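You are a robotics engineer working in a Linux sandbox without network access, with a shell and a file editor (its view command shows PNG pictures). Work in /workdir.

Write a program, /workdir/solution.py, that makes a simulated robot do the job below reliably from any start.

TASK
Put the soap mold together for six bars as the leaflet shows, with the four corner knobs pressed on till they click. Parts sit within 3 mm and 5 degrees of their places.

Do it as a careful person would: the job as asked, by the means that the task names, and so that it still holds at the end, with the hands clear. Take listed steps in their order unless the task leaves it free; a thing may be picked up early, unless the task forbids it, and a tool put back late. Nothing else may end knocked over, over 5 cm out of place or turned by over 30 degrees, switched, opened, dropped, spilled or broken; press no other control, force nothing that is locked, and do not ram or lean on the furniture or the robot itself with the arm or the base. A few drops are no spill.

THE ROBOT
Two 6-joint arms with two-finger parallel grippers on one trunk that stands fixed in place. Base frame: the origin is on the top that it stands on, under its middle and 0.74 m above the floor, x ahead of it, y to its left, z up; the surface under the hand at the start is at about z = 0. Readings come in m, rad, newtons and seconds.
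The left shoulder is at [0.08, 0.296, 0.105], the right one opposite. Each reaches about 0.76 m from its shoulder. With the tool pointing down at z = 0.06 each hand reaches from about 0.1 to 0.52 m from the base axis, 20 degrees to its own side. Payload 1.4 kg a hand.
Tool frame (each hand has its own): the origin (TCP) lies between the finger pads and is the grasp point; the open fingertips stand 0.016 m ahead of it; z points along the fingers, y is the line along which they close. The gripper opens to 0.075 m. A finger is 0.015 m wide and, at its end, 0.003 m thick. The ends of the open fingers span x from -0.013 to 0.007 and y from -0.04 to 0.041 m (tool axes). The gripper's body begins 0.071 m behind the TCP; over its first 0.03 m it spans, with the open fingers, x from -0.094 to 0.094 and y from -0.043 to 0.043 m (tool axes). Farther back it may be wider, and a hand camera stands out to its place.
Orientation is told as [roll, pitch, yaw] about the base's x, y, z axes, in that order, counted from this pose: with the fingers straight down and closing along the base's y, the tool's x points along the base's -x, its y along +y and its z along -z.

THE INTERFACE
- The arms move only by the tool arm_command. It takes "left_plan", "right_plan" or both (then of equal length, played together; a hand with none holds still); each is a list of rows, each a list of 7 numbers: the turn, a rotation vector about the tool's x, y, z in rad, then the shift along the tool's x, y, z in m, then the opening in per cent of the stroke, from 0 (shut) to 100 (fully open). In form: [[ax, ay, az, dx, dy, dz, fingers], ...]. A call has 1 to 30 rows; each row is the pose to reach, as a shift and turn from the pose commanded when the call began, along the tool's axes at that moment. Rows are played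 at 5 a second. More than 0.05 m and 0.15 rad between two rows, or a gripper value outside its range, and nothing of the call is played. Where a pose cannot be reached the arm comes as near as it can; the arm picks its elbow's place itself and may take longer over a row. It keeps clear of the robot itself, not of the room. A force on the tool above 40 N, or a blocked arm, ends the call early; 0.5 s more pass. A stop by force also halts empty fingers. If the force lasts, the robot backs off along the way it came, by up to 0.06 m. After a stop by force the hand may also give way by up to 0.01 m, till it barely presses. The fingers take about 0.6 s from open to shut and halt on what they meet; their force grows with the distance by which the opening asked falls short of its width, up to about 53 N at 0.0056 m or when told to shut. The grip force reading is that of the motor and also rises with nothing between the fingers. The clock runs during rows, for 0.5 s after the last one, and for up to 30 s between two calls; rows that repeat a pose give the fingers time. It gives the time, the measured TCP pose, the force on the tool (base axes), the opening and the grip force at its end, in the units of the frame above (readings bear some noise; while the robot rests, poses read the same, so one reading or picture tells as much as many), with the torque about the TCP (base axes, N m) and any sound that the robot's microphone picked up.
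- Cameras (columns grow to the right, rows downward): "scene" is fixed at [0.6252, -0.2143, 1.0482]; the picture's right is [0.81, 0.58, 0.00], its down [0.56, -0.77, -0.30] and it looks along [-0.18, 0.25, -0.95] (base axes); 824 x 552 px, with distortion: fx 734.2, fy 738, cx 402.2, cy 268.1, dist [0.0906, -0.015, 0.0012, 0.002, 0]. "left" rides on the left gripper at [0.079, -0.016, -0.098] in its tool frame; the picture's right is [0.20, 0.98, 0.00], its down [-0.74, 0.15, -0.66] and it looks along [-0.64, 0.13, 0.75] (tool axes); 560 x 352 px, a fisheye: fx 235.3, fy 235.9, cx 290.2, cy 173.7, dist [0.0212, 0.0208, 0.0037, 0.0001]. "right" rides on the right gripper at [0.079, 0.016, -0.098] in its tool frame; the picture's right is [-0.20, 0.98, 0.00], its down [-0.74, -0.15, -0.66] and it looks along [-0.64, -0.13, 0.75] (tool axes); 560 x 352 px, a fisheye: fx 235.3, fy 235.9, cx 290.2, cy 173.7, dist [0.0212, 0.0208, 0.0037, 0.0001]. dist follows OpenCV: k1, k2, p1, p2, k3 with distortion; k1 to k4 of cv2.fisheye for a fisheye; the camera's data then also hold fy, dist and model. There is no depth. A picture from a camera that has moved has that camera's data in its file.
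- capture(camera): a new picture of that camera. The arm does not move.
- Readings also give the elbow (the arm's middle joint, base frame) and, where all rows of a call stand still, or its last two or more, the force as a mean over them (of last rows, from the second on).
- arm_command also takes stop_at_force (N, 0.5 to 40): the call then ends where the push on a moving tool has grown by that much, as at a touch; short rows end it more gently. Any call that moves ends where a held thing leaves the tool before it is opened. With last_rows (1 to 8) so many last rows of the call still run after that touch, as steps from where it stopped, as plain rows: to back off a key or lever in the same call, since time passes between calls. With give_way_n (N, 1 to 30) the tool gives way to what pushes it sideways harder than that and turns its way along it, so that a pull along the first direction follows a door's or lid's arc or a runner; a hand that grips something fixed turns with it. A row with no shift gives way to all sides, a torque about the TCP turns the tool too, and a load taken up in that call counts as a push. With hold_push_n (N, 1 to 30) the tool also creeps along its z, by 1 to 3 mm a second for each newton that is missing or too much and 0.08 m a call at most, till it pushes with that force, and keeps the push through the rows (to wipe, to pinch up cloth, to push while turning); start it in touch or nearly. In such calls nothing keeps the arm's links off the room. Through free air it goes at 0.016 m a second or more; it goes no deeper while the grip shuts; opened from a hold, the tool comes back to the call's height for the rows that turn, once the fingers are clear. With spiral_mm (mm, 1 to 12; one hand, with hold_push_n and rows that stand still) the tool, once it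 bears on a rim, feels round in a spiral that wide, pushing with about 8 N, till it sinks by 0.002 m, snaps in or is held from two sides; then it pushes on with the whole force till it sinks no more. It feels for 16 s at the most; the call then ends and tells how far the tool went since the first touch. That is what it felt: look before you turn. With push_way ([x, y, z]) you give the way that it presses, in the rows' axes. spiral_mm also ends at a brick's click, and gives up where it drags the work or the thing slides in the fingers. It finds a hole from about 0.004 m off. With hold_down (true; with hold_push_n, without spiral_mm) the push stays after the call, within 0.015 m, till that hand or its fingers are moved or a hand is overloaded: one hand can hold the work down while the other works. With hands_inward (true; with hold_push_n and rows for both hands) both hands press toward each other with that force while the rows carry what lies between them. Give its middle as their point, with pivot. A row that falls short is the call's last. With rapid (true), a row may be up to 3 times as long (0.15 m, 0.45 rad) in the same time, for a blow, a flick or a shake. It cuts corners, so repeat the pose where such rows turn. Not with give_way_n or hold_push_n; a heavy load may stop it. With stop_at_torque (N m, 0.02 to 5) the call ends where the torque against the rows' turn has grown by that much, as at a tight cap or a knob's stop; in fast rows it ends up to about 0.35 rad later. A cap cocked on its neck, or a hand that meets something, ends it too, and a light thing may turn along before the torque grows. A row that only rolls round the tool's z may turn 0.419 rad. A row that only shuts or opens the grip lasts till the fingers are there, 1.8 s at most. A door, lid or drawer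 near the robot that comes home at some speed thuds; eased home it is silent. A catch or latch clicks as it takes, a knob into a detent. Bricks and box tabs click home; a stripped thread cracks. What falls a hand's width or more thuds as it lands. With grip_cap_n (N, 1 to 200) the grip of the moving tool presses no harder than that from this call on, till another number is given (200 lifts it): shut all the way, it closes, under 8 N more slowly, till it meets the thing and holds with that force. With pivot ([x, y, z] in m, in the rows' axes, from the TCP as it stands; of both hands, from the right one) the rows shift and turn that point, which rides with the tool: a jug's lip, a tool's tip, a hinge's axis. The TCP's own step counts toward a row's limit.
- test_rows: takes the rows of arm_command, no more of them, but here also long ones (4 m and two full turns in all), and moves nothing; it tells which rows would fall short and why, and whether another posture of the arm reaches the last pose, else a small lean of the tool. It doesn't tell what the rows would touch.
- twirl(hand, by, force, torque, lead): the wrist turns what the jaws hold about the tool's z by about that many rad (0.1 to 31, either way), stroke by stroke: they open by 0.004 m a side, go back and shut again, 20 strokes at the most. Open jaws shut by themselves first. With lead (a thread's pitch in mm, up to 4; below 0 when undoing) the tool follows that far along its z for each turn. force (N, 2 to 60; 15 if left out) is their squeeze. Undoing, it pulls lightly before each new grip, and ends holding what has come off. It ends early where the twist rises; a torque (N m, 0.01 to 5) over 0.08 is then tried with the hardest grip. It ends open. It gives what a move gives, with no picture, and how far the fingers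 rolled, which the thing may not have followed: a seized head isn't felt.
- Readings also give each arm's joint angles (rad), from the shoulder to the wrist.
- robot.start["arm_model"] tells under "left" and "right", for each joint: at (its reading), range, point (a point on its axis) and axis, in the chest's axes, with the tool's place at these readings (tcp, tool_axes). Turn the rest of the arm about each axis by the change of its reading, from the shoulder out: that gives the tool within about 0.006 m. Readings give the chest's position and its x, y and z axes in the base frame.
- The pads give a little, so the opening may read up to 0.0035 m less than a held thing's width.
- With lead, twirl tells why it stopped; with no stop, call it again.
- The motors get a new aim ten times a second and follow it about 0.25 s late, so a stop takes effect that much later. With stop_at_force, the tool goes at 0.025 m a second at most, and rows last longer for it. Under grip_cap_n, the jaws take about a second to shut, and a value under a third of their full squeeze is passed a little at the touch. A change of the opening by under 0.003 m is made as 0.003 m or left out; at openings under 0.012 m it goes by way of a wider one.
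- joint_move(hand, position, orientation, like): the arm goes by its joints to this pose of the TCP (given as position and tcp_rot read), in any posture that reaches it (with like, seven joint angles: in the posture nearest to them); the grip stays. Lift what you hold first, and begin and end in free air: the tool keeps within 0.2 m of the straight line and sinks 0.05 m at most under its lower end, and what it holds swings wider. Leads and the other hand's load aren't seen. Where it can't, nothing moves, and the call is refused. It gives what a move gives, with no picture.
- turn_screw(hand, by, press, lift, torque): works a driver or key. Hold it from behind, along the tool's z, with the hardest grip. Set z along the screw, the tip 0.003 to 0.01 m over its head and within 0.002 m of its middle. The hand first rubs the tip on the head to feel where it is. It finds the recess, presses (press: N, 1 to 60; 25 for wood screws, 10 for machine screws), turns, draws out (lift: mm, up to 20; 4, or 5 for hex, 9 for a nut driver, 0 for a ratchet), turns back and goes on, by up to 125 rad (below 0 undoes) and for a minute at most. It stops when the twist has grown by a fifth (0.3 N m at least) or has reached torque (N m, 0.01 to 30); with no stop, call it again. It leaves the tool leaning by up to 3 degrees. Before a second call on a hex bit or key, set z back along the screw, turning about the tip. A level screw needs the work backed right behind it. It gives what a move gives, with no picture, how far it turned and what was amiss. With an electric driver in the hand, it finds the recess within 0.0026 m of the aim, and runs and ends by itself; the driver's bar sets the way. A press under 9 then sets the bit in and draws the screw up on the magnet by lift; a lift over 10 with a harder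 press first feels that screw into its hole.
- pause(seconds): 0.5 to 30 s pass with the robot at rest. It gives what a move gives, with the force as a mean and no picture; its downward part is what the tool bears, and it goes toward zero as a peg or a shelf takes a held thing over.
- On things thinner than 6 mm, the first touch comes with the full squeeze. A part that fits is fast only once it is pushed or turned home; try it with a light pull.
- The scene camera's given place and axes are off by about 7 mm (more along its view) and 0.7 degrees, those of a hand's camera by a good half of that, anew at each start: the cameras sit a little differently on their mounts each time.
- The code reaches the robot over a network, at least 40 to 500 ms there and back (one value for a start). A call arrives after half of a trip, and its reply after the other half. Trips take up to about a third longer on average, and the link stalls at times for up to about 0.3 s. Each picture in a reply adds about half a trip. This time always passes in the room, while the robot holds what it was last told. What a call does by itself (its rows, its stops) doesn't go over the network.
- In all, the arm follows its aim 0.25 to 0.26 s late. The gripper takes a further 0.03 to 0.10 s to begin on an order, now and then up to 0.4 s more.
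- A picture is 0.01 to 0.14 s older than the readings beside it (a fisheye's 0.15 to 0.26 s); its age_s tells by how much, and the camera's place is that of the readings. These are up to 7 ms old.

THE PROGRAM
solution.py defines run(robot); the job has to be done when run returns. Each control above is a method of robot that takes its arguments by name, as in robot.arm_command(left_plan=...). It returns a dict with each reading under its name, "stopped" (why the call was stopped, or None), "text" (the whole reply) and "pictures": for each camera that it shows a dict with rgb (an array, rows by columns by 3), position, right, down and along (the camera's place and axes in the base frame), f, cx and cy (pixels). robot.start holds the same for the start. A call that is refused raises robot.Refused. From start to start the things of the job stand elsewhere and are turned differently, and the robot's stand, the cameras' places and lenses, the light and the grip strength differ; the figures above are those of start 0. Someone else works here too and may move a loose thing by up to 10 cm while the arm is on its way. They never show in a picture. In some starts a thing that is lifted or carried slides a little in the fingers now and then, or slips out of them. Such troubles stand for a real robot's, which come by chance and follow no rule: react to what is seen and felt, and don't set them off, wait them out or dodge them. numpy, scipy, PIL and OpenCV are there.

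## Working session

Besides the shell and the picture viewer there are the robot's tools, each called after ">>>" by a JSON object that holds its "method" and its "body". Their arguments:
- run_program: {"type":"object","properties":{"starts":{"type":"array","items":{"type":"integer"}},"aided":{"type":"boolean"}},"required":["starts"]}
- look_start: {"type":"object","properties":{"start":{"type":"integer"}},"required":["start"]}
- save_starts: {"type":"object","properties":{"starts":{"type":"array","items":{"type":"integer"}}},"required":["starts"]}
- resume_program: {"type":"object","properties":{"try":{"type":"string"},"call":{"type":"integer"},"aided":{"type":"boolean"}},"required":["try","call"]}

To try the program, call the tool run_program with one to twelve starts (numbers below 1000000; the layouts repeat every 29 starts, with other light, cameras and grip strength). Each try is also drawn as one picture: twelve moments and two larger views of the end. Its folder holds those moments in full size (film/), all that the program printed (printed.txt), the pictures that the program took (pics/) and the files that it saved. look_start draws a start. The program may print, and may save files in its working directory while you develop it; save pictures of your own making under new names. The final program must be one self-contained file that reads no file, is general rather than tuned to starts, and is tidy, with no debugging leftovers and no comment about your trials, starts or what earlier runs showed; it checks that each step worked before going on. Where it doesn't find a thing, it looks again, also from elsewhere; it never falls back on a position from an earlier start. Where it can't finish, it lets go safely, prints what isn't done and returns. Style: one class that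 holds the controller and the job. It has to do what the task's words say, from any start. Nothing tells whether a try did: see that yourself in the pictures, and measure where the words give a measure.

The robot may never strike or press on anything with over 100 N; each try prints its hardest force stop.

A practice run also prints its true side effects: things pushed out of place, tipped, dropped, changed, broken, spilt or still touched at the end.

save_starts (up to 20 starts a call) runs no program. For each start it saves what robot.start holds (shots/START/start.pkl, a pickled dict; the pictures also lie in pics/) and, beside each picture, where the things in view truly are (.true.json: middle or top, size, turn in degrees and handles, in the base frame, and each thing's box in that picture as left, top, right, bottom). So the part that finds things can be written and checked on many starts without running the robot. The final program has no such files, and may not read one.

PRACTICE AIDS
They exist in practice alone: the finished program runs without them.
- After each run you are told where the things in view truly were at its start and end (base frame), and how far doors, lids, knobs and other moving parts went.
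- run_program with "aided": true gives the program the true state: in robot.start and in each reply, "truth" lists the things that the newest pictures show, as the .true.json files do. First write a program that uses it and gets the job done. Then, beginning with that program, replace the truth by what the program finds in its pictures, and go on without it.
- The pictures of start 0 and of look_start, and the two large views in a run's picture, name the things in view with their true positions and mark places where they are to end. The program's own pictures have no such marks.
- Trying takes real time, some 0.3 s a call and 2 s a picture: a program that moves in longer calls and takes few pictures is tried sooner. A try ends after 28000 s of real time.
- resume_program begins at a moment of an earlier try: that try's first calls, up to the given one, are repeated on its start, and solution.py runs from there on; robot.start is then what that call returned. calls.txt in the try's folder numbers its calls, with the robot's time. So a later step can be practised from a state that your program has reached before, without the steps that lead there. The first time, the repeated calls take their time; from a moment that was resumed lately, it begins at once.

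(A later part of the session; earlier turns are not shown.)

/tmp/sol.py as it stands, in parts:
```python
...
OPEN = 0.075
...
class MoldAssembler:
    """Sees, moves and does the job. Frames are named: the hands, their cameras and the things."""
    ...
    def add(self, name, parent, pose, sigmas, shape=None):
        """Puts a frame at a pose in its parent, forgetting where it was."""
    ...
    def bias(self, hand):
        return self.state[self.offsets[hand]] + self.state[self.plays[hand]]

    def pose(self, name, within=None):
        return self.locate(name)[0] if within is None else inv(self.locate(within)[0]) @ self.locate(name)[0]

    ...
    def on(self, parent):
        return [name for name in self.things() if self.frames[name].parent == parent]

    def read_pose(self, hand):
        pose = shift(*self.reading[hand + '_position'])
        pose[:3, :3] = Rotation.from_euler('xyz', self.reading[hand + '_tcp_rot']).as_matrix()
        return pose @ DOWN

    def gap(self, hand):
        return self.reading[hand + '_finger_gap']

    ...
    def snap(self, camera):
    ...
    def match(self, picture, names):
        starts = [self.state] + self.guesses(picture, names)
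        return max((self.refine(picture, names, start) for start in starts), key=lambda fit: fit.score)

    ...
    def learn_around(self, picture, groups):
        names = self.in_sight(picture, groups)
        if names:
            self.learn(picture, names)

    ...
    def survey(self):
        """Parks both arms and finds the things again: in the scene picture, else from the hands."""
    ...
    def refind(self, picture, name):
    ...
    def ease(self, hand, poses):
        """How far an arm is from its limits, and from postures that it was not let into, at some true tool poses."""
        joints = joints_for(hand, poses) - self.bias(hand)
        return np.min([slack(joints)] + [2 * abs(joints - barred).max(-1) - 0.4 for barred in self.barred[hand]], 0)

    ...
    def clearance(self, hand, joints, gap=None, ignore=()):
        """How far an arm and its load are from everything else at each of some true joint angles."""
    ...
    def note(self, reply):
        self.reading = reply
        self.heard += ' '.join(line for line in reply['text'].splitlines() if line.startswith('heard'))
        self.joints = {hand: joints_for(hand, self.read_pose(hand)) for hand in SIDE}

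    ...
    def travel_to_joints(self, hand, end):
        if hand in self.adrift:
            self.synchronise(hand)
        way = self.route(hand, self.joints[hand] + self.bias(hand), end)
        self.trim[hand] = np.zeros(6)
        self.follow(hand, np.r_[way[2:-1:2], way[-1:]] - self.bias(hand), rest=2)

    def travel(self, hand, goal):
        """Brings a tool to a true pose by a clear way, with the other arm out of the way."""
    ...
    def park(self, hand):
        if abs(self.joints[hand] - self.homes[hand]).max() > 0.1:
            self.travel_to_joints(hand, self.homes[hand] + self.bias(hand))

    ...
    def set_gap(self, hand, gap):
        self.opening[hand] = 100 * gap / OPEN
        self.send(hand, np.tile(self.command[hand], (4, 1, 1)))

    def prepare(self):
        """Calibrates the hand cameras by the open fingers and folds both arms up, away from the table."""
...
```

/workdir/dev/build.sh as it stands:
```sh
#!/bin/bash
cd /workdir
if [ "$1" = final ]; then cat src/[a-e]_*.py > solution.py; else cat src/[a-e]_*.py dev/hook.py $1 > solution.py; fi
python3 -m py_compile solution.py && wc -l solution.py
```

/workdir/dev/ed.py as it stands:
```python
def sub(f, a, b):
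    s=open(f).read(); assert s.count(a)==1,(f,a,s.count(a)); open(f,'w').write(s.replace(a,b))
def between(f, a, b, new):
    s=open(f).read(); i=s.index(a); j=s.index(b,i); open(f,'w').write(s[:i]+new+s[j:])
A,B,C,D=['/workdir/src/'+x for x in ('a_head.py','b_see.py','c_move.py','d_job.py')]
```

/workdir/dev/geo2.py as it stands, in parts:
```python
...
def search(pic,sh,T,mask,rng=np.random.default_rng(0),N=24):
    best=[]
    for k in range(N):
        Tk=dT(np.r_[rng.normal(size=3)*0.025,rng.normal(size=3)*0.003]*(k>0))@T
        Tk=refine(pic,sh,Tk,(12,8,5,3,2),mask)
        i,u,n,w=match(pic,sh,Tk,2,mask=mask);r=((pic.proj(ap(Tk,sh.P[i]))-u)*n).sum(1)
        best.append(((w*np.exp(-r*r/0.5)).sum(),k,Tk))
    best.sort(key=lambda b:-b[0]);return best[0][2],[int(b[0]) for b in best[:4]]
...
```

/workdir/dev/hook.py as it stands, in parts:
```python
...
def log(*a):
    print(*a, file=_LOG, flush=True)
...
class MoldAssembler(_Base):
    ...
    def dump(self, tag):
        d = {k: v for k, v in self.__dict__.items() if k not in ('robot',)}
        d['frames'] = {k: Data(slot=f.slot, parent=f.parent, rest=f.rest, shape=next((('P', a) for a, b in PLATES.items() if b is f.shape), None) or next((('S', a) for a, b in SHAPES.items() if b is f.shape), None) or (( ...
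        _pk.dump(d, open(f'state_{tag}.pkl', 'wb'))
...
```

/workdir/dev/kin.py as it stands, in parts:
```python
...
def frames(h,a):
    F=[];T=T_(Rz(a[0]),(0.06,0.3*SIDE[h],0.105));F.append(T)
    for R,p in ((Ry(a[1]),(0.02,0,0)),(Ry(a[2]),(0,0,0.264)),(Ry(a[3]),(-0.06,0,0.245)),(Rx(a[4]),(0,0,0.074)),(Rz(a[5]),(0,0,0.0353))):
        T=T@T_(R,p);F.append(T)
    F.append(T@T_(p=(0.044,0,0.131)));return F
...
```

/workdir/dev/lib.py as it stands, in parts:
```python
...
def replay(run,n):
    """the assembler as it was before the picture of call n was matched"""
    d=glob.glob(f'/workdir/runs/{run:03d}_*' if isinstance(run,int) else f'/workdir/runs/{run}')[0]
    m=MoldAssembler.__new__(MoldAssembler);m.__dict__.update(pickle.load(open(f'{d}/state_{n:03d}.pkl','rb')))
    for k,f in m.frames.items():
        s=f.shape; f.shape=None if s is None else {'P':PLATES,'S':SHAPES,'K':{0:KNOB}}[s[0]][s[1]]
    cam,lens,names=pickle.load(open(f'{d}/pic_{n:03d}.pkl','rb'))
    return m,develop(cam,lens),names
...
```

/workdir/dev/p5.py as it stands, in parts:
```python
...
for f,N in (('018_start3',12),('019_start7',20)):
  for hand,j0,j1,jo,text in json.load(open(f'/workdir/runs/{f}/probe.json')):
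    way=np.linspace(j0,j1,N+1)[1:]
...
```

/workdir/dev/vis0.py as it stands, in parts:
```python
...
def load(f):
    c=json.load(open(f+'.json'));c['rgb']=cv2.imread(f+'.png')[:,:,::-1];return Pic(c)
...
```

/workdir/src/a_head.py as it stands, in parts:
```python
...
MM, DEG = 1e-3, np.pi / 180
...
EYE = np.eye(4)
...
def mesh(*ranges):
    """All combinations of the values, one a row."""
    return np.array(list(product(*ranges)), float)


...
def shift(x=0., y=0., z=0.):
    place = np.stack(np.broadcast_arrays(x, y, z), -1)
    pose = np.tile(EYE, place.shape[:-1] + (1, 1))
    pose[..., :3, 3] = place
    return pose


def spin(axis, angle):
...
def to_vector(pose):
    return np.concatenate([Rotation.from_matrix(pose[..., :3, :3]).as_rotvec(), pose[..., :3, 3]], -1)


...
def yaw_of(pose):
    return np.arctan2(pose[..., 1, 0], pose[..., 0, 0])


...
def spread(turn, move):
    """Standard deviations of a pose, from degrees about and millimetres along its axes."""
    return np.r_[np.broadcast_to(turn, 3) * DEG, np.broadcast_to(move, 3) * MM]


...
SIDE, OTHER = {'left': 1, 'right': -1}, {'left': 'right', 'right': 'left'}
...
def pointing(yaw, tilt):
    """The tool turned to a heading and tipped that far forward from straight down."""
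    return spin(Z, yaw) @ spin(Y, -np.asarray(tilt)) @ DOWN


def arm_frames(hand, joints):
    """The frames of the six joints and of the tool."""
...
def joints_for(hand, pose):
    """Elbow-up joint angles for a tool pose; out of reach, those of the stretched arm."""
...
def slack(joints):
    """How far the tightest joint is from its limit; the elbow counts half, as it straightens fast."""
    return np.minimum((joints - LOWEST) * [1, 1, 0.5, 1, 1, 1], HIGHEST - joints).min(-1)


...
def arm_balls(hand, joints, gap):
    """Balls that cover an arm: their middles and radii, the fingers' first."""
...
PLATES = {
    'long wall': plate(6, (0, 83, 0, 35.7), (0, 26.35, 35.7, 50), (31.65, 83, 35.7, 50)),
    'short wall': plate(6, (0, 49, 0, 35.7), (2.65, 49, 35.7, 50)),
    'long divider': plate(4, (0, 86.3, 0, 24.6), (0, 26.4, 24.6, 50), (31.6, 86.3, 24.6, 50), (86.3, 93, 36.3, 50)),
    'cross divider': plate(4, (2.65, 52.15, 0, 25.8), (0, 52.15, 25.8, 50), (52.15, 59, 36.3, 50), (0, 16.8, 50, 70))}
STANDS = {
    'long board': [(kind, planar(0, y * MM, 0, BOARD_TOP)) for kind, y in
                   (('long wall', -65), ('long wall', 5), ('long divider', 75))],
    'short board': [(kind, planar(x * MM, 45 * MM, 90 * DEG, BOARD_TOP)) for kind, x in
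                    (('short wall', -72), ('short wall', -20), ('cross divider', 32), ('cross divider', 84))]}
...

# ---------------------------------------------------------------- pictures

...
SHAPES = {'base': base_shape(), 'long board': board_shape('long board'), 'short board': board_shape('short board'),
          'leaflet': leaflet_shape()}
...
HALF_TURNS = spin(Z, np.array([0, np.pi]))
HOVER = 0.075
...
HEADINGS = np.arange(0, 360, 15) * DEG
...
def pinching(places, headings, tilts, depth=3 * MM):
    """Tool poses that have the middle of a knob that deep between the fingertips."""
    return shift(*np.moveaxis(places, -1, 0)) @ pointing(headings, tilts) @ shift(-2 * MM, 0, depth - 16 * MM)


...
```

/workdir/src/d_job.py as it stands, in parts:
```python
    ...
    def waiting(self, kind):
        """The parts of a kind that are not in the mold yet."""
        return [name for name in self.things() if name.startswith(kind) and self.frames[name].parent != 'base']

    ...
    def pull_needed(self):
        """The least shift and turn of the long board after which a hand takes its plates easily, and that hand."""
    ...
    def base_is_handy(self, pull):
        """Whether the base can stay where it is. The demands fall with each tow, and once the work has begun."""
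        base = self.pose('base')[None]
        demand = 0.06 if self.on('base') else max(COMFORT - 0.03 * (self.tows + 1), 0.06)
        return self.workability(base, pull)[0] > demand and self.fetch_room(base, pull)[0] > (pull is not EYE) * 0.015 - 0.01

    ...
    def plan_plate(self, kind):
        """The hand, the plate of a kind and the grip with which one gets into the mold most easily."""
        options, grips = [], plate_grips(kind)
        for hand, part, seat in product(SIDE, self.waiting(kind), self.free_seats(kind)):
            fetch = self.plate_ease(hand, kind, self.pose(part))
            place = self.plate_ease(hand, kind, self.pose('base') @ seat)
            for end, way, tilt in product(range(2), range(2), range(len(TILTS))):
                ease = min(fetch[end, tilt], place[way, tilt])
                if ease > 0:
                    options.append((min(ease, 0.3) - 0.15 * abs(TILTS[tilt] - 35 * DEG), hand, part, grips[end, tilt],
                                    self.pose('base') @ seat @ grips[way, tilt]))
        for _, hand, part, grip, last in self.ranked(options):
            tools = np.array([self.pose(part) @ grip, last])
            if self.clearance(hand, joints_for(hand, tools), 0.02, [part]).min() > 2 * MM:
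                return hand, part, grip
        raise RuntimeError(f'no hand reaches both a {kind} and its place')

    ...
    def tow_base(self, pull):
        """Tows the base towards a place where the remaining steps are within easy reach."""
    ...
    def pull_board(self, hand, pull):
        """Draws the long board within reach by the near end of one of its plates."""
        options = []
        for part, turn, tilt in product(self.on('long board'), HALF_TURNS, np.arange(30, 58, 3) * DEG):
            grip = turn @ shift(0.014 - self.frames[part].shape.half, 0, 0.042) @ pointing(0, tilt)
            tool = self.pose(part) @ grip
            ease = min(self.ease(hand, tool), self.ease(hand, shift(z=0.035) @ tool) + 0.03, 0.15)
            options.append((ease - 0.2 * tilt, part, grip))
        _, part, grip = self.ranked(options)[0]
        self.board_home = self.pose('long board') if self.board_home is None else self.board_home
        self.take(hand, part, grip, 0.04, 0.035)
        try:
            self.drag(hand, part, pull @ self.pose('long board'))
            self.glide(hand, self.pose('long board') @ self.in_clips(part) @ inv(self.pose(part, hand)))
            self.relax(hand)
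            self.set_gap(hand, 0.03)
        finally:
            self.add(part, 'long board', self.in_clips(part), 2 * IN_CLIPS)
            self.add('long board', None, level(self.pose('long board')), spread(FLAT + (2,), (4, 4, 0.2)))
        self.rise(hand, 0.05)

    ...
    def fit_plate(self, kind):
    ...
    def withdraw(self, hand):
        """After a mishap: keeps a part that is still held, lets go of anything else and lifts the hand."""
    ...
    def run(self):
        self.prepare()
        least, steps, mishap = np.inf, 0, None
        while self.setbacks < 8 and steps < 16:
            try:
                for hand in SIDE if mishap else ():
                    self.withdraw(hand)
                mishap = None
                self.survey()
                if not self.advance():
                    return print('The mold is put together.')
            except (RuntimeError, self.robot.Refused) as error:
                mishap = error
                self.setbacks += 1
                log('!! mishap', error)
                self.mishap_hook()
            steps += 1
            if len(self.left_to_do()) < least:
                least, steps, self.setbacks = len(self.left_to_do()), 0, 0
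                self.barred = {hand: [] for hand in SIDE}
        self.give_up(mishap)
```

```bash
cd /workdir/dev; cat > drop.py <<'EOF'
class Dropping(MoldAssembler):
    """opens the fingers by force at some moment of a carry"""
    countdown, phase, rnd = None, None, None
    def arm_drop(self):
        self.want = self.rnd.choice(['rise', 'travel', 'down'], p=[0.08, 0.57, 0.35])
        self.share = self.rnd.random()
        self.countdown = None
        self.armed = True
    armed = False
    def send(self, hand, poses, **options):
        held = [p for p in self.on(hand) if p[:-2] in self.kinds] if self.armed else []
        if held and self.countdown is None and self.phase == self.want:
            self.countdown = int(self.share * {'rise': 8, 'travel': len(poses), 'down': 16}[self.want])
        if held and self.countdown is not None:
            if self.countdown < len(poses):
                k = self.countdown
                part = poses[max(k - 27, 0):k + 3]
                if k > 27: MoldAssembler.send(self, hand, poses[:k - 27])
                opening = np.where(np.arange(len(part)) >= min(k, 27), self.gap(hand) / OPEN * 100 + 14, 0).clip(0, 100)
                rows = np.c_[to_vector(inv(self.command[hand]) @ part), opening]
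                rows = np.r_[rows, rows[-1:].repeat(min(3, 30 - len(rows)), 0)]
                self.note(self.robot.arm_command(**{hand + '_plan': rows.tolist()}))
                self.command[hand] = part[-1]
                self.armed = False
                self.robot.pause(seconds=1)
                MoldAssembler.send(self, hand, np.tile(self.command[hand], (4, 1, 1)))
                self.command[hand] = self.read_pose(hand); self.adrift.add(hand)
                log('** dropped', held, self.want, round(self.share, 2), self.pose(held[0])[:3, 3], 'gap', self.gap(hand))
                self.dropped = held[0]
                raise RuntimeError('the held thing left the tool (forced)')
            self.countdown -= len(poses)
        return MoldAssembler.send(self, hand, poses, **options)
    kinds = list(PLATES)
def _phase(name, phase):
    f = getattr(MoldAssembler, name)
    def g(self, *a, **k):
        old, self.phase = self.phase, phase if self.busy else None
        try: return f(self, *a, **k)
        finally: self.phase = old
    setattr(Dropping, name, g)
Dropping.busy = False
for _n, _p in (('rise', 'rise'), ('travel', 'travel'), ('line_up', 'down'), ('lower', 'down')): _phase(_n, _p)
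EOF
cat drop.py > ex9.py; cat >> ex9.py <<'EOF'
def probe(m, robot):
    import json
    out, rnd = [], np.random.default_rng(3)
    for gap_a in (0.05,):
        m.opening['left'] = 100 * gap_a / OPEN
        A = shift(0.33, 0.05, 0.2) @ pointing(-0.9, 0.6)
        m.travel('left', A)
        A = m.read_pose('left')
        m.opening['right'] = 100 * 0.03 / OPEN
        m.travel_to_joints('right', joints_for('right', shift(0.3, -0.15, 0.22) @ pointing(0.7, 0.7)))
        n = 0
        while n < 260:
            tool = shift(*A[:3, 3] + rnd.normal(0, 0.04, 3) + [0.02, -0.04, 0]) @ pointing(rnd.uniform(0, 1.6), rnd.uniform(0, 1.6)) @ spin(Z, rnd.uniform(-2, 2))
            j = joints_for('right', tool)
            (a, ra), (b, rb) = arm_balls('left', m.joints['left'], gap_a), arm_balls('right', j, 0.03)
            d = (norm(a[:, None] - b, axis=2) - ra[:, None] - rb).min()
            if slack(j) < 0.03 or not -0.015 < d < 0.05: continue
            way = arm_frames('right', np.linspace(m.joints['right'], j, 21)[1:])[:, 6]
            rows = np.c_[to_vector(inv(m.command['right']) @ way), np.full(len(way), m.opening['right'])]
            try: text = robot.test_rows(right_plan=rows.tolist())['text']
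            except robot.Refused as e: text = 'REFUSED ' + str(e)
            out.append((m.joints['right'].tolist(), j.tolist(), m.joints['left'].tolist(), text))
            n += 1
    json.dump(out, open('probe.json', 'w'))
    m.park('right'); m.park('left')
def run(robot):
    m = Dropping(robot)
    m.rnd = np.random.default_rng(int(robot.start['pictures']['scene']['rgb'].sum()) % 100000)
    try:
        m.prepare()
        m.survey()
        if m.pose('short board')[1, 3] > 0.3: probe(m, robot)
        gone, records, fails = [], [], 0
        while fails < 4:
            m.survey()
            before = m.robot.n
            truth0 = m.robot.truth
            kinds = [k for k in PLATES if m.waiting(k)]
            if not kinds: break
            pull, puller = m.pull_needed()
            try:
                if m.tows < 3 and not m.on('base') and not records and not m.base_is_handy(pull): m.tow_base(pull); continue
                if pull is not EYE and not records: m.pull_board(puller, pull); continue
                m.dropped = None
                if m.rnd.random() < 0.7: m.arm_drop()
                m.busy = True
                m.fit_plate(kinds[0])
            except RuntimeError as e:
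                m.busy = m.armed = False
                m.unchecked = None
                part = m.dropped
                if not part:
                    log('!! mishap', e); fails += 1
                    for h in SIDE:
                        for p in m.on(h): m.set_gap(h, 0.04); m.frames[p].shape = None
                        m.withdraw(h)
                    continue
                last = m.pose(part)
                m.add(part, None, last, spread(0, 0)); m.frames[part].shape = None
                for h in SIDE: m.withdraw(h)
                m.survey()
                after = m.robot.n
                T = [t for t in (m.robot.truth['things'] if isinstance(m.robot.truth, dict) else m.robot.truth) if t['name'].replace('mold ', '') == part[:-2]]
                T0 = [t for t in (truth0['things'] if isinstance(truth0, dict) else truth0) if t['name'].replace('mold ', '') == part[:-2]]
                T = max(T, key=lambda t: min([norm(np.array(t['centre']) - u['centre']) for u in T0] + [9])) if T else None
                log('** lies', T)
                views = []
                for hand in SIDE if T else ():
                    headings, tilts = mesh(HEADINGS, np.arange(0, 41, 10) * DEG).T
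                    tools = pinching(np.array(T['centre']), headings, tilts) @ shift(z=-0.12)
                    joints = joints_for(hand, tools)
                    merit = np.minimum(m.ease(hand, tools), 8 * m.clearance(hand, joints, OPEN).clip(-1, 0.03)) - 0.02 * abs(joints[:, 5]) - 0.1 * tilts
                    if merit.max() > 0.02:
                        m.opening[hand] = 100
                        try: m.travel(hand, tools[merit.argmax()])
                        except RuntimeError: continue
                        pic = m.snap(hand)
                        m.match(pic, ['base'])
                        views.append(pic.n)
                        m.learn_around(pic, ['base', *STANDS])
                records.append(dict(part=part, last=last, before=before, after=after, views=views, true=T))
                _pk.dump(records, open('records.pkl', 'wb'))
            m.busy = m.armed = False
    except Exception:
        log(_tb.format_exc())
        print(_tb.format_exc().split('\n')[-2])
EOF
./build.sh dev/ex9.py
```

```text
2133 solution.py
```

>>> {"method": "run_program", "body": {"starts": [2,0,5,13,15,23], "aided": true}}

```text
start 2: the program ran to its end; ended at 748 s after 618 calls; force stops 0; side effects: none; picture: runs/022_start2/film.png
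truly, at the start (base frame, m): soap mold base middle [0.32, 0.205, 0.042], turned -1.0 degrees; long mold wall middle [0.338, -0.102, 0.035], turned -91.0 degrees; short mold wall middle [0.438, 0.547, 0.035], turned 0.0 degrees; cross divider middle [0.438, 0.443, 0.045], turned 0.0 degrees; long mold wall middle [0.408, -0.103, 0.035], turned -91.0 degrees; short mold wall middle [0.438, 0.495, 0.035], turned 0.0 degrees; cross divider middle [0.438, 0.391, 0.045], turned 0.0 degrees; long divider middle [0.478, -0.105, 0.035], turned -91.0 degrees; corner knob middle [0.31, 0.58, 0.019], turned -180.0 degrees; corner knob middle [0.328, 0.495, 0.019], turned -90.0 degrees; corner knob middle [0.308, 0.372, 0.019], turned 5.0 degrees; corner knob middle [0.353, 0.352, 0.015], turned 112.0 degrees; teal washcloth middle [0.355, -0.28, 0.023], its own corners [[0.35, -0.289, 0.003], [0.463, -0.302, 0.005], [0.404, -0.333, 0.036], [0.226, -0.307, 0.003]], 26% lying open; parts board middle [0.403, -0.103, 0.012], turned -91.0 degrees; parts board middle [0.393, 0.475, 0.012], turned -90.0 degrees
truly, at the end (base frame, m): soap mold base middle [0.305, 0.179, 0.042], turned 13.0 degrees; long mold wall middle [0.293, 0.234, 0.047], turned 13.0 degrees; short mold wall middle [0.218, 0.159, 0.047], turned -77.0 degrees; cross divider middle [0.334, 0.186, 0.057], turned -77.0 degrees; long mold wall middle [0.315, 0.11, 0.047], turned 23.0 degrees; short mold wall middle [0.394, 0.201, 0.084], turned -76.0 degrees; cross divider middle [0.278, 0.171, 0.057], turned -77.0 degrees; long divider middle [0.436, -0.077, 0.02], turned -90.0 degrees; corner knob middle [0.31, 0.58, 0.019], turned -180.0 degrees; corner knob middle [0.328, 0.495, 0.019], turned -90.0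 degrees; corner knob middle [0.308, 0.372, 0.019], turned 5.0 degrees; corner knob middle [0.353, 0.352, 0.015], turned 113.0 degrees; teal washcloth middle [0.355, -0.28, 0.023], its own corners [[0.35, -0.289, 0.003], [0.463, -0.302, 0.005], [0.404, -0.333, 0.036], [0.226, -0.307, 0.003]], 26% lying open; parts board middle [0.393, 0.475, 0.012], turned -90.0 degrees; parts board middle [0.402, -0.103, 0.012], turned -91.0 degrees

start 0: the program ran to its end; ended at 470 s after 236 calls; force stops 0; side effects: mold cross0 on the floor; picture: runs/022_start0/film.png
truly, at the start (base frame, m): soap mold base middle [0.538, -0.007, 0.042], turned -95.0 degrees; long mold wall middle [0.779, 0.03, 0.035], turned 2.0 degrees; short mold wall middle [0.157, 0.139, 0.035], turned 86.0 degrees; cross divider middle [0.26, 0.131, 0.045], turned 86.0 degrees; long mold wall middle [0.776, 0.1, 0.035], turned 2.0 degrees; short mold wall middle [0.208, 0.135, 0.035], turned 86.0 degrees; cross divider middle [0.312, 0.127, 0.045], turned 86.0 degrees; long divider middle [0.773, 0.17, 0.035], turned 2.0 degrees; corner knob middle [0.145, -0.006, 0.019], turned 118.0 degrees; corner knob middle [0.2, 0.025, 0.019], turned -4.0 degrees; corner knob middle [0.117, 0.109, 0.019], turned 144.0 degrees; corner knob middle [0.352, 0.142, 0.015], turned 154.0 degrees; soap mold leaflet middle [0.491, 0.348, 0.133], turned 0.0 degrees; parts board middle [0.225, 0.089, 0.012], turned -4.0 degrees; parts board middle [0.776, 0.095, 0.012], turned 2.0 degrees
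truly, at the end (base frame, m): soap mold base middle [0.422, -0.172, 0.042], turned -46.0 degrees; long mold wall middle [0.44, -0.032, 0.003], turned -28.0 degrees; short mold wall middle [0.144, 0.065, 0.044], turned 89.0 degrees; cross divider middle [0.567, -0.926, -0.738], turned -50.0 degrees; long mold wall middle [0.463, -0.134, 0.047], turned -46.0 degrees; short mold wall middle [0.207, 0.13, 0.035], turned 85.0 degrees; cross divider middle [0.401, -0.153, 0.057], turned 44.0 degrees; long divider middle [0.635, 0.126, 0.019], turned -5.0 degrees; corner knob middle [0.145, -0.006, 0.019], turned 119.0 degrees; corner knob middle [0.199, 0.025, 0.019], turned -4.0 degrees; corner knob middle [0.117, 0.109, 0.019], turned 144.0 degrees; corner knob middle [0.352, 0.142, 0.015], turned 153.0 degrees; soap mold leaflet middle [0.491, 0.348, 0.133], turned 0.0 degrees; parts board middle [0.224, 0.089, 0.012], turned -4.0 degrees

start 5: the program ran to its end; ended at 1398 s after 551 calls; force stops 0; side effects: none; picture: runs/022_start5/film.png
truly, at the start (base frame, m): soap mold base middle [0.5, 0.048, 0.042], turned -160.0 degrees; long mold wall middle [0.766, 0.026, 0.035], turned 2.0 degrees; short mold wall middle [0.128, 0.111, 0.035], turned 100.0 degrees; cross divider middle [0.23, 0.13, 0.045], turned 100.0 degrees; long mold wall middle [0.763, 0.096, 0.035], turned 2.0 degrees; short mold wall middle [0.179, 0.12, 0.035], turned 100.0 degrees; cross divider middle [0.281, 0.139, 0.045], turned 100.0 degrees; long divider middle [0.761, 0.166, 0.035], turned 2.0 degrees; corner knob middle [0.16, 0.035, 0.019], turned -56.0 degrees; corner knob middle [0.237, 0.033, 0.019], turned 63.0 degrees; corner knob middle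 [0.104, 0.048, 0.019], turned -55.0 degrees; corner knob middle [0.301, 0.031, 0.019], turned 10.0 degrees; soap mold leaflet middle [0.444, 0.349, 0.133], turned 1.0 degrees; parts board middle [0.207, 0.08, 0.012], turned 10.0 degrees
truly, at the end (base frame, m): soap mold base middle [0.426, -0.167, 0.042], turned 156.0 degrees; long mold wall middle [0.471, -0.065, 0.009], turned -26.0 degrees; short mold wall middle [0.344, -0.129, 0.047], turned 66.0 degrees; cross divider middle [0.229, 0.128, 0.045], turned 100.0 degrees; long mold wall middle [0.545, -0.06, 0.003], turned -4.0 degrees; short mold wall middle [0.285, -0.085, 0.025], turned 81.0 degrees; cross divider middle [0.282, 0.141, 0.045], turned 100.0 degrees; long divider middle [0.435, -0.147, 0.054], turned -25.0 degrees; corner knob middle [0.159, 0.034, 0.019], turned -56.0 degrees; corner knob middle [0.237, 0.033, 0.019], turned 63.0 degrees; corner knob middle [0.103, 0.048, 0.019], turned -55.0 degrees; corner knob middle [0.3, 0.031, 0.019], turned 10.0 degrees; soap mold leaflet middle [0.444, 0.349, 0.133], turned 1.0 degrees; parts board middle [0.206, 0.079, 0.012], turned 10.0 degrees

start 13: the program ran to its end; ended at 944 s after 423 calls; force stops 0; side effects: none; picture: runs/022_start13/film.png
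truly, at the start (base frame, m): soap mold base middle [0.48, 0.008, 0.042], turned -106.0 degrees; long mold wall middle [0.758, 0.029, 0.035], turned 9.0 degrees; short mold wall middle [0.153, 0.138, 0.035], turned 90.0 degrees; cross divider middle [0.257, 0.138, 0.045], turned 90.0 degrees; long mold wall middle [0.747, 0.098, 0.035], turned 9.0 degrees; short mold wall middle [0.205, 0.138, 0.035], turned 90.0 degrees; cross divider middle [0.309, 0.138, 0.045], turned 90.0 degrees; long divider middle [0.736, 0.167, 0.035], turned 9.0 degrees; corner knob middle [0.117, 0.181, 0.019], turned -150.0 degrees; corner knob middle [0.249, 0.036, 0.019], turned 72.0 degrees; corner knob middle [0.09, 0.079, 0.014], turned -87.0 degrees; corner knob middle [0.348, -0.007, 0.015], turned 71.0 degrees; soap mold leaflet middle [0.5, 0.343, 0.133], turned 0.0 degrees; parts board middle [0.225, 0.093, 0.012], turned 0.0 degrees; parts board middle [0.748, 0.093, 0.012], turned 9.0 degrees
truly, at the end (base frame, m): soap mold base middle [0.445, -0.148, 0.042], turned -57.0 degrees; long mold wall middle [0.418, -0.165, 0.075], turned -57.0 degrees; short mold wall middle [0.152, 0.139, 0.035], turned 90.0 degrees; cross divider middle [0.539, 0.003, 0.012], turned -110.0 degrees; long mold wall middle [0.398, -0.178, 0.047], turned -57.0 degrees; short mold wall middle [0.396, -0.072, 0.047], turned 33.0 degrees; cross divider middle [0.502, -0.124, 0.024], turned 123.0 degrees; long divider middle [0.442, -0.151, 0.047], turned -59.0 degrees; corner knob middle [0.116, 0.181, 0.019], turned -151.0 degrees; corner knob middle [0.248, 0.036, 0.019], turned 72.0 degrees; corner knob middle [0.09, 0.079, 0.014], turned -87.0 degrees; corner knob middle [0.313, -0.1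, 0.014], turned -58.0 degrees; soap mold leaflet middle [0.5, 0.343, 0.133], turned 0.0 degrees; parts board middle [0.224, 0.093, 0.012], turned 0.0 degrees

start 15: the program ran to its end; ended at 57 s after 21 calls; force stops 0; side effects: none; picture: runs/022_start15/film.png
truly, at the start (base frame, m): soap mold base middle [0.493, 0.009, 0.042], turned -179.0 degrees; long mold wall middle [0.761, 0.032, 0.035], turned -4.0 degrees; short mold wall middle [0.153, 0.138, 0.035], turned 90.0 degrees; cross divider middle [0.257, 0.138, 0.045], turned 90.0 degrees; long mold wall middle [0.766, 0.102, 0.035], turned -4.0 degrees; short mold wall middle [0.205, 0.138, 0.035], turned 90.0 degrees; cross divider middle [0.309, 0.138, 0.045], turned 90.0 degrees; long divider middle [0.77, 0.171, 0.035], turned -4.0 degrees; corner knob middle [0.121, 0.054, 0.019], turned 92.0 degrees; corner knob middle [0.205, 0.028, 0.019], turned 0.0 degrees; corner knob middle [0.257, 0.028, 0.019], turned 0.0 degrees; corner knob middle [0.309, 0.028, 0.019], turned 0.0 degrees; soap mold leaflet middle [0.404, 0.347, 0.133], turned 2.0 degrees; parts board middle [0.225, 0.093, 0.012], turned 0.0 degrees
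truly, at the end (base frame, m): soap mold base middle [0.447, -0.166, 0.042], turned 124.0 degrees; long mold wall middle [0.761, 0.032, 0.035], turned -4.0 degrees; short mold wall middle [0.153, 0.138, 0.035], turned 90.0 degrees; cross divider middle [0.257, 0.138, 0.045], turned 90.0 degrees; long mold wall middle [0.766, 0.102, 0.035], turned -4.0 degrees; short mold wall middle [0.205, 0.138, 0.035], turned 90.0 degrees; cross divider middle [0.309, 0.138, 0.045], turned 90.0 degrees; long divider middle [0.77, 0.171, 0.035], turned -4.0 degrees; corner knob middle [0.121, 0.054, 0.019], turned 92.0 degrees; corner knob middle [0.205, 0.028, 0.019], turned 0.0 degrees; corner knob middle [0.257, 0.028, 0.019], turned 0.0 degrees; corner knob middle [0.309, 0.028, 0.019], turned 0.0 degrees; soap mold leaflet middle [0.404, 0.347, 0.133], turned 2.0 degrees; parts board middle [0.225, 0.093, 0.012], turned 0.0 degrees
AttributeError: 'Dropping' object has no attribute 'dropped'

start 23: the program ran to its end; ended at 650 s after 300 calls; force stops 0; side effects: none; picture: runs/022_start23/film.png
truly, at the start (base frame, m): soap mold base middle [0.492, 0.102, 0.042], turned -13.0 degrees; long mold wall middle [0.762, 0.028, 0.035], turned 5.0 degrees; short mold wall middle [0.153, 0.138, 0.035], turned 90.0 degrees; cross divider middle [0.257, 0.138, 0.045], turned 90.0 degrees; long mold wall middle [0.756, 0.097, 0.035], turned 5.0 degrees; short mold wall middle [0.205, 0.138, 0.035], turned 90.0 degrees; cross divider middle [0.309, 0.138, 0.045], turned 90.0 degrees; long divider middle [0.75, 0.167, 0.035], turned 5.0 degrees; corner knob middle [0.13, 0.003, 0.019], turned 109.0 degrees; corner knob middle [0.205, 0.028, 0.019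], turned 0.0 degrees; corner knob middle [0.113, 0.085, 0.019], turned 24.0 degrees; corner knob middle [0.309, 0.028, 0.019], turned 0.0 degrees; soap mold leaflet middle [0.501, 0.345, 0.133], turned -1.0 degrees; parts board middle [0.225, 0.093, 0.012], turned 0.0 degrees; parts board middle [0.756, 0.092, 0.012], turned 5.0 degrees
truly, at the end (base frame, m): soap mold base middle [0.404, -0.14, 0.045], turned -20.0 degrees; long mold wall middle [0.532, 0.061, 0.035], turned -2.0 degrees; short mold wall middle [0.492, -0.171, 0.088], turned 73.0 degrees; cross divider middle [0.28, -0.088, 0.017], turned 73.0 degrees; long mold wall middle [0.423, -0.087, 0.053], turned -20.0 degrees; short mold wall middle [0.319, -0.109, 0.052], turned 70.0 degrees; cross divider middle [0.375, -0.084, 0.082], turned 72.0 degrees; long divider middle [0.401, -0.145, 0.063], turned -24.0 degrees; corner knob middle [0.124, 0.005, 0.019], turned 107.0 degrees; corner knob middle [0.199, 0.028, 0.019], turned -1.0 degrees; corner knob middle [0.109, 0.088, 0.019], turned 22.0 degrees; corner knob middle [0.303, 0.026, 0.019], turned -1.0 degrees; soap mold leaflet middle [0.501, 0.345, 0.133], turned -1.0 degrees; parts board middle [0.22, 0.093, 0.012], turned -2.0 degrees
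```

```bash
cd /workdir/runs; for d in 022_*; do echo == $d; grep -E '^\*\*|!!|Error|thud' $d/log.txt | cut -c1-230 | sed "s/'name': //; s/'box.*//" ; done | head -120
```

```text
== 022_start0
   #99 arm_command None ['heard: thud']
** dropped ['long wall 0'] travel 0.49 [ 0.428 -0.044  0.11 ] gap 0.0
** lies {'long mold wall', 'centre': [0.44, -0.032, 0.003], 'size': [0.166, 0.006, 0.05], 'yaw': -28.0, 'tilt': 90, 'foot_top_z': [0.0, 0.006]}
** dropped ['short wall 0'] travel 0.08 [0.164 0.072 0.115] gap 0.0
** lies {'short mold wall', 'centre': [0.144, 0.065, 0.044], 'size': [0.098, 0.006, 0.05], 'yaw': 89.0, 'tilt': 11, 'foot_top_z': [0.01, 0.077]}
** dropped ['short wall 1'] rise 0.67 [0.214 0.139 0.033] gap 0.0048
** lies {'short mold wall', 'centre': [0.207, 0.13, 0.035], 'size': [0.098, 0.006, 0.05], 'yaw': 85.0, 'tilt': 0, 'foot_top_z': [0.01, 0.06]}
** dropped ['long divider 2'] travel 0.02 [0.623 0.111 0.079] gap 0.0
** lies {'long divider', 'centre': [0.635, 0.126, 0.019], 'size': [0.186, 0.004, 0.05], 'yaw': -5.0, 'tilt': 107, 'foot_top_z': [0.01, 0.028]}
   #198 arm_command None ['heard: thud']
   #199 pause None ['heard: thud, thud']
** dropped ['cross divider 2'] travel 0.55 [ 0.356 -0.082  0.145] gap 0.0
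** lies {'cross divider', 'centre': [0.567, -0.926, -0.738], 'size': [0.118, 0.004, 0.07], 'yaw': -50.0, 'tilt': 90, 'foot_top_z': [-0.74, -0.736]}
== 022_start13
** dropped ['long wall 1'] down 0.1 [ 0.394 -0.182  0.081] gap 0.0
** lies {'long mold wall', 'centre': [0.398, -0.179, 0.047], 'size': [0.166, 0.006, 0.05], 'yaw': -57.0, 'tilt': 0, 'foot_top_z': [0.022, 0.072]}
** dropped ['long wall 0'] down 0.53 [ 0.397 -0.184  0.082] gap 0.0051
** lies {'long mold wall', 'centre': [0.397, -0.177, 0.097], 'size': [0.166, 0.006, 0.05], 'yaw': -57.0, 'tilt': 0, 'foot_top_z': [0.072, 0.122]}
** dropped ['short wall 0'] rise 0.71 [0.156 0.136 0.034] gap 0.0048
** lies {'short mold wall', 'centre': [0.152, 0.139, 0.035], 'size': [0.098, 0.006, 0.05], 'yaw': 89.0, 'tilt': 0, 'foot_top_z': [0.01, 0.06]}
** dropped ['short wall 1'] down 0.99 [ 0.4   -0.075  0.068] gap 0.0
** lies {'short mold wall', 'centre': [0.396, -0.073, 0.047], 'size': [0.098, 0.006, 0.05], 'yaw': 33.0, 'tilt': 0, 'foot_top_z': [0.022, 0.072]}
!! mishap the long divider 2 is not in the fingers as expected
!! mishap the base is not where it was expected
** dropped ['cross divider 3'] down 0.6 [ 0.432 -0.128  0.08 ] gap 0.0
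** lies {'cross divider', 'centre': [0.502, -0.124, 0.024], 'size': [0.118, 0.004, 0.07], 'yaw': 123.0, 'tilt': 90, 'foot_top_z': [0.022, 0.026]}
== 022_start15
    raise RuntimeError(f'the {hand} hand cannot reach its goal')
RuntimeError: the left hand cannot reach its goal
AttributeError: 'Dropping' object has no attribute 'dropped'
== 022_start2
** dropped ['long wall 1'] down 0.39 [0.312 0.128 0.085] gap 0.005
** lies {'long mold wall', 'centre': [0.319, 0.123, 0.08], 'size': [0.166, 0.006, 0.05], 'yaw': 13.0, 'tilt': 12, 'foot_top_z': [0.038, 0.121]}
** dropped ['short wall 1'] down 0.79 [0.384 0.204 0.068] gap 0.0052
** lies {'short mold wall', 'centre': [0.392, 0.201, 0.085], 'size': [0.098, 0.006, 0.05], 'yaw': -77.0, 'tilt': 14, 'foot_top_z': [0.048, 0.121]}
** dropped ['long divider 2'] travel 0.08 [ 0.414 -0.041  0.1  ] gap 0.0
** lies {'long divider', 'centre': [0.436, -0.077, 0.02], 'size': [0.186, 0.004, 0.05], 'yaw': -90.0, 'tilt': 72, 'foot_top_z': [0.01, 0.03]}
== 022_start23
** dropped ['long wall 0'] travel 0.25 [0.501 0.074 0.107] gap 0.0
** lies {'long mold wall', 'centre': [0.532, 0.061, 0.035], 'size': [0.166, 0.006, 0.05], 'yaw': -2.0, 'tilt': 0, 'foot_top_z': [0.01, 0.06]}
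** dropped ['short wall 0'] down 0.29 [ 0.482 -0.178  0.085] gap 0.0051
** lies {'short mold wall', 'centre': [0.49, -0.17, 0.087], 'size': [0.098, 0.006, 0.05], 'yaw': 70.0, 'tilt': 13, 'foot_top_z': [0.051, 0.122]}
** dropped ['long divider 2'] down 0.53 [ 0.401 -0.148  0.083] gap 0.0
** lies {'long divider', 'centre': [0.402, -0.144, 0.063], 'size': [0.186, 0.004, 0.05], 'yaw': -24.0, 'tilt': 8, 'foot_top_z': [0.027, 0.099]}
   #264 arm_command None ['heard: thud']
** dropped ['cross divider 2'] travel 0.61 [ 0.342 -0.111  0.12 ] gap 0.0
** lies {'cross divider', 'centre': [0.28, -0.088, 0.018], 'size': [0.118, 0.004, 0.07], 'yaw': 73.0, 'tilt': 62, 'foot_top_z': [-0.001, 0.036]}
** dropped ['cross divider 3'] travel 0.76 [ 0.37  -0.127  0.12 ] gap 0.0
** lies {'cross divider', 'centre': [0.375, -0.084, 0.082], 'size': [0.118, 0.004, 0.07], 'yaw': 72.0, 'tilt': 92, 'foot_top_z': [0.074, 0.09]}
== 022_start5
** dropped ['long wall 1'] travel 0.43 [ 0.528 -0.038  0.099] gap 0.0
** lies {'long mold wall', 'centre': [0.545, -0.061, 0.003], 'size': [0.166, 0.006, 0.05], 'yaw': -3.0, 'tilt': 90, 'foot_top_z': [0.0, 0.006]}
** dropped ['long wall 0'] travel 0.84 [ 0.451 -0.115  0.114] gap 0.0
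** lies {'long mold wall', 'centre': [0.471, -0.065, 0.009], 'size': [0.166, 0.006, 0.05], 'yaw': -26.0, 'tilt': 90, 'foot_top_z': [0.006, 0.012]}
** dropped ['short wall 0'] down 0.78 [ 0.345 -0.127  0.068] gap 0.0
** lies {'short mold wall', 'centre': [0.344, -0.13, 0.047], 'size': [0.098, 0.006, 0.05], 'yaw': 65.0, 'tilt': 0, 'foot_top_z': [0.022, 0.072]}
   #162 arm_command None ['heard: thud']
** dropped ['short wall 1'] travel 0.64 [ 0.298 -0.127  0.138] gap 0.0
** lies {'short mold wall', 'centre': [0.285, -0.085, 0.025], 'size': [0.098, 0.006, 0.05], 'yaw': 81.0, 'tilt': 0, 'foot_top_z': [0.0, 0.05]}
!! mishap the long divider 2 is not in the fingers as expected
** dropped ['cross divider 2'] rise 0.24 [0.229 0.13  0.021] gap 0.0032
** lies {'cross divider', 'centre': [0.28, 0.139, 0.045], 'size': [0.118, 0.004, 0.07], 'yaw': 100.0, 'tilt': 0, 'foot_top_z': [0.01, 0.08]}
** dropped ['cross divider 3'] rise 0.34 [0.281 0.141 0.027] gap 0.0032
** lies {'cross divider', 'centre': [0.282, 0.141, 0.045], 'size': [0.118, 0.004, 0.07], 'yaw': 100.0, 'tilt': 5, 'foot_top_z': [0.01, 0.08]}
```

```bash
cd /workdir/runs; cut -c1-200 022_start15/log.txt | head -50; cd ../dev; export OMP_NUM_THREADS=1 OPENBLAS_NUM_THREADS=1; ls ../runs/022_start15/state*; cat > r12.py <<'EOF'
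from lib import *
m,pic,names=replay('022_start15',int(sys.argv[1]))
m.survey=None
for name in SHAPES: m.refind(pic,name)
pull,hand=m.pull_needed();self=m
print(m.pose('long board')[:3,3],yaw_of(m.pose('long board'))/DEG,m.bias('left')/DEG, m.pose('base')[:3,3])
for part, turn, tilt in product(self.on('long board'), HALF_TURNS[:1], np.arange(30, 62, 3) * DEG):
    grip = turn @ shift(0.014 - self.frames[part].shape.half, 0, 0.042) @ pointing(0, tilt)
    tool = self.pose(part) @ grip
    print(part,round(tilt/DEG),self.ease(hand, tool).round(2), self.ease(hand, shift(z=0.035) @ tool).round(2),m.clearance(hand,joints_for(hand,np.array([tool,shift(z=0.035) @ tool])),0.04))
EOF
```

```text
  #3 t=4 left camera: left_fingers=0.96/156
  #6 t=10 right camera: right_fingers=0.97/153
> survey #6 t=10 []
  #7 t=10 scene: base=0.82/393
  #7 t=10 scene: long_board=0.76/315 long_wall_0=0.92/112 long_wall_1=0.90/110 long_divider_2=0.90/123
  #7 t=10 scene: short_board=0.79/352 short_wall_0=0.95/63 short_wall_1=0.94/63 cross_divider_2=0.87/71 cross_divider_3=0.88/70
  #7 t=10 scene: leaflet=0.94/136
   at base [0.483 0.008] 1 | long board [0.756 0.098] -3 | short board [0.213 0.09 ] 1 knobs 4
> survey #7 t=10 []
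  #8 t=10 scene: base=0.81/393
  #8 t=10 scene: long_board=0.77/315 long_wall_0=0.92/111 long_wall_1=0.90/110 long_divider_2=0.91/123
  #8 t=10 scene: short_board=0.80/347 short_wall_0=0.94/64 short_wall_1=0.94/63 cross_divider_2=0.89/71 cross_divider_3=0.87/70
  #8 t=10 scene: leaflet=0.94/136
   at base [0.483 0.008] 1 | long board [0.757 0.098] -3 | short board [0.213 0.09 ] 1 knobs 4
> tow_base #8 t=10 []
> reach_for #8 t=10 ['right', 'base', 0.05, 0.05]
  #10 t=33 right camera: base=0.81/462 long_board=0.77/178 long_wall_0=0.84/73 long_wall_1=0.78/73 long_divider_2=0.84/78
  #12 t=36 right camera: base=0.78/544
     reach miss [-0.9 -0.2 -0.8]
   tow plan [ 0.434 -0.166] -51 from [0.487 0.011] 1
> survey #19 t=53 []
  #21 t=56 scene: base=0.88/355
  #21 t=56 scene: long_board=0.77/316 long_wall_0=0.92/111 long_wall_1=0.89/110 long_divider_2=0.91/123
  #21 t=56 scene: short_board=0.80/346 short_wall_0=0.94/64 short_wall_1=0.94/63 cross_divider_2=0.87/71 cross_divider_3=0.87/70
  #21 t=56 scene: leaflet=0.94/135
   at base [ 0.443 -0.165] -56 | long board [0.76  0.102] -3 | short board [0.217 0.093] 1 knobs 4
> pull_board #21 t=56 ['left']
> reach_for #21 t=56 ['left', 'long divider 2', 0.04, 0.035]
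Traceback (most recent call last):
  File "solution.py", line 2090, in run
    if pull is not EYE and not records: m.pull_board(puller, pull); continue
                                        ~~~~~~~~~~~~^^^^^^^^^^^^^^
  File "solution.py", line 1974, in g
    r = f(self, *a, **k)
  File "solution.py", line 1406, in pull_board
    self.take(hand, part, grip, 0.04, 0.035)
    ~~~~~~~~~^^^^^^^^^^^^^^^^^^^^^^^^^^^^^^^
  File "solution.py", line 1494, in take
    self.reach_for(hand, part, grip, gap, height)
    ~~~~~~~~~~~~~~^^^^^^^^^^^^^^^^^^^^^^^^^^^^^^^
  File "solution.py", line 1974, in g
    r = f(self, *a, **k)
  File "solution.py", line 1359, in reach_for
    self.travel(hand, over(height))
    ~~~~~~~~~~~^^^^^^^^^^^^^^^^^^^^
  File "solution.py", line 2043, in g
    try: return f(self, *a, **k)
                ~^^^^^^^^^^^^^^^
  File "solution.py", line 1141, in travel
    raise RuntimeError(f'the {hand} hand cannot reach its goal')
../runs/022_start15/state_003.pkl
../runs/022_start15/state_006.pkl
../runs/022_start15/state_007.pkl
../runs/022_start15/state_008.pkl
../runs/022_start15/state_010.pkl
../runs/022_start15/state_012.pkl
../runs/022_start15/state_021.pkl
```

```bash
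cd /workdir/dev; export OMP_NUM_THREADS=1 OPENBLAS_NUM_THREADS=1; python3 r12.py 21
```

```text
[ 0.76   0.102 -0.   ] -3.226545670583025 [0. 0. 0. 0. 0. 0.] [ 0.443 -0.165  0.   ]
long wall 0 30 -0.04 -0.04 [0.009 0.011]
long wall 0 33 -0.04 -0.04 [0.01  0.012]
long wall 0 36 -0.04 -0.04 [0.01  0.012]
long wall 0 39 -0.04 -0.04 [0.011 0.013]
long wall 0 42 -0.04 -0.04 [0.011 0.013]
long wall 0 45 -0.04 -0.04 [0.007 0.014]
long wall 0 48 -0.04 -0.04 [0.006 0.007]
long wall 0 51 -0.04 -0.04 [0.01  0.011]
long wall 0 54 -0.02 -0.04 [0.012 0.014]
long wall 0 57 0.16 0.03 [0.014 0.017]
long wall 0 60 0.24 0.17 [0.01  0.022]
long wall 1 30 -0.04 -0.04 [-0.003 -0.001]
long wall 1 33 -0.04 -0.04 [-0.003 -0.001]
long wall 1 36 -0.04 -0.04 [-0.002 -0.001]
long wall 1 39 -0.04 -0.04 [-0.002 -0.   ]
long wall 1 42 -0.04 -0.04 [-0.002 -0.   ]
long wall 1 45 -0.04 -0.04 [-0.001  0.   ]
long wall 1 48 0.04 -0.04 [0.001 0.   ]
long wall 1 51 0.18 0.06 [0.008 0.005]
long wall 1 54 0.26 0.19 [0.011 0.011]
long wall 1 57 0.33 0.27 [0.012 0.013]
long wall 1 60 0.38 0.33 [0.01  0.015]
long divider 2 30 -0.04 -0.04 [-0.017 -0.013]
long divider 2 33 -0.04 -0.04 [-0.016 -0.013]
long divider 2 36 -0.04 -0.04 [-0.016 -0.012]
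long divider 2 39 -0.04 -0.04 [-0.016 -0.012]
long divider 2 42 0.05 -0.04 [-0.011 -0.012]
long divider 2 45 0.19 0.06 [-0.005 -0.006]
long divider 2 48 0.28 0.2 [-0.002 -0.003]
long divider 2 51 0.34 0.28 [0.001 0.001]
long divider 2 54 0.4 0.35 [0.004 0.005]
long divider 2 57 0.44 0.4 [0.006 0.008]
long divider 2 60 0.49 0.45 [0.008 0.009]
```

```bash
cd /workdir/dev; export OMP_NUM_THREADS=1 OPENBLAS_NUM_THREADS=1; python3 - <<'EOF'
from ed import *
sub(D,"""        for part, turn, tilt in product(self.on('long board'), HALF_TURNS, np.arange(30, 58, 3) * DEG):
            grip = turn @ shift(0.014 - self.frames[part].shape.half, 0, 0.042) @ pointing(0, tilt)
            tool = self.pose(part) @ grip
            ease = min(self.ease(hand, tool), self.ease(hand, shift(z=0.035) @ tool) + 0.03, 0.15)
            options.append((ease - 0.2 * tilt, part, grip))
""","""        for part, turn, tilt in product(self.on('long board'), HALF_TURNS, np.arange(30, 61, 3) * DEG):
            grip = turn @ shift(0.014 - self.frames[part].shape.half, 0, 0.042) @ pointing(0, tilt)
            tools = shift(z=[0, 0.035]) @ self.pose(part) @ grip
            ease = min(*self.ease(hand, tools) + [0, 0.03], 0.15)
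            room = min(*self.clearance(hand, joints_for(hand, tools), 0.04, [part]), 0.006)
            options.append((ease + 20 * room - 0.2 * tilt, part, grip))
""")
sub(D,"""            tools = np.array([self.pose(part) @ grip, last])
""","""            tools = shift(z=[[0], [HOVER]]) @ np.array([self.pose(part) @ grip, last])
""")
EOF
cat > p7.py <<'EOF'
from lib import *
import re
P=json.load(open('/workdir/runs/022_start2/probe.json'))
print(len(P),set(re.sub(r'[\d.]+','#',p[3])[:130] for p in P[:40]))
res=[]
for j0,j1,jl,text in P:
    way=np.linspace(j0,j1,21)[1:]
    a,ra=arm_balls('left',np.array(jl),0.05);b,rb=arm_balls('right',way,0.03)
    d=norm(a[None,:,None]-b[:,None],axis=3)-ra[:,None]-rb
    mm=re.search(r'\(row (\d+): the arm would meet the other arm',text)
    k=int(mm.group(1))-1 if mm else None
    if k is None and 'every row' not in text: continue
    def which(k):
        i,j=np.unravel_index(d[k].argmin(),d[k].shape);return ('f' if i<18 else 'b' if i<22 else 'c' if i<24 else 'w')+('f' if j<18 else 'b' if j<22 else 'c' if j<24 else 'w')
    dm=d.min((1,2))
    if k is None: res.append((0,dm.min(),which(dm.argmin())))
    else:
        res.append((1,dm[k],which(k)))
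        if k: res.append((0,dm[:k].min(),which(dm[:k].argmin())))
for w in sorted(set(r[2] for r in res)):
    ok=np.sort([r[1] for r in res if r[2]==w and r[0]==0])*1000;bad=np.sort([r[1] for r in res if r[2]==w and r[0]==1])*1000
    print(w,'ok',len(ok),ok[:8].round(),'bad',len(bad),bad[-8:].round())
EOF
python3 p7.py
```

```text
260 {'every row is in reach', 'right hand would fall short: row # (row #: the arm would meet the other arm; short by # m and # rad; no clear posture reaches the '}
bb ok 66 [-28. -15. -15. -15. -14. -13. -13. -13.] bad 1 [-4.]
bc ok 12 [-15. -15. -10.  -9.  -6.  -5.   3.   3.] bad 1 [-15.]
bf ok 27 [-9. -7. -7. -7.  1.  1.  2.  2.] bad 0 []
bw ok 2 [-3. 27.] bad 3 [-6. -4.  3.]
fb ok 51 [-32. -28. -24. -23. -20. -18. -16. -15.] bad 6 [-36. -29.  -9.   0.   0.   1.]
fc ok 14 [-9. -6.  3.  7. 15. 16. 18. 22.] bad 1 [14.]
ff ok 87 [-18. -17. -17. -14. -14. -14. -13. -12.] bad 0 []
wc ok 1 [16.] bad 0 []
```

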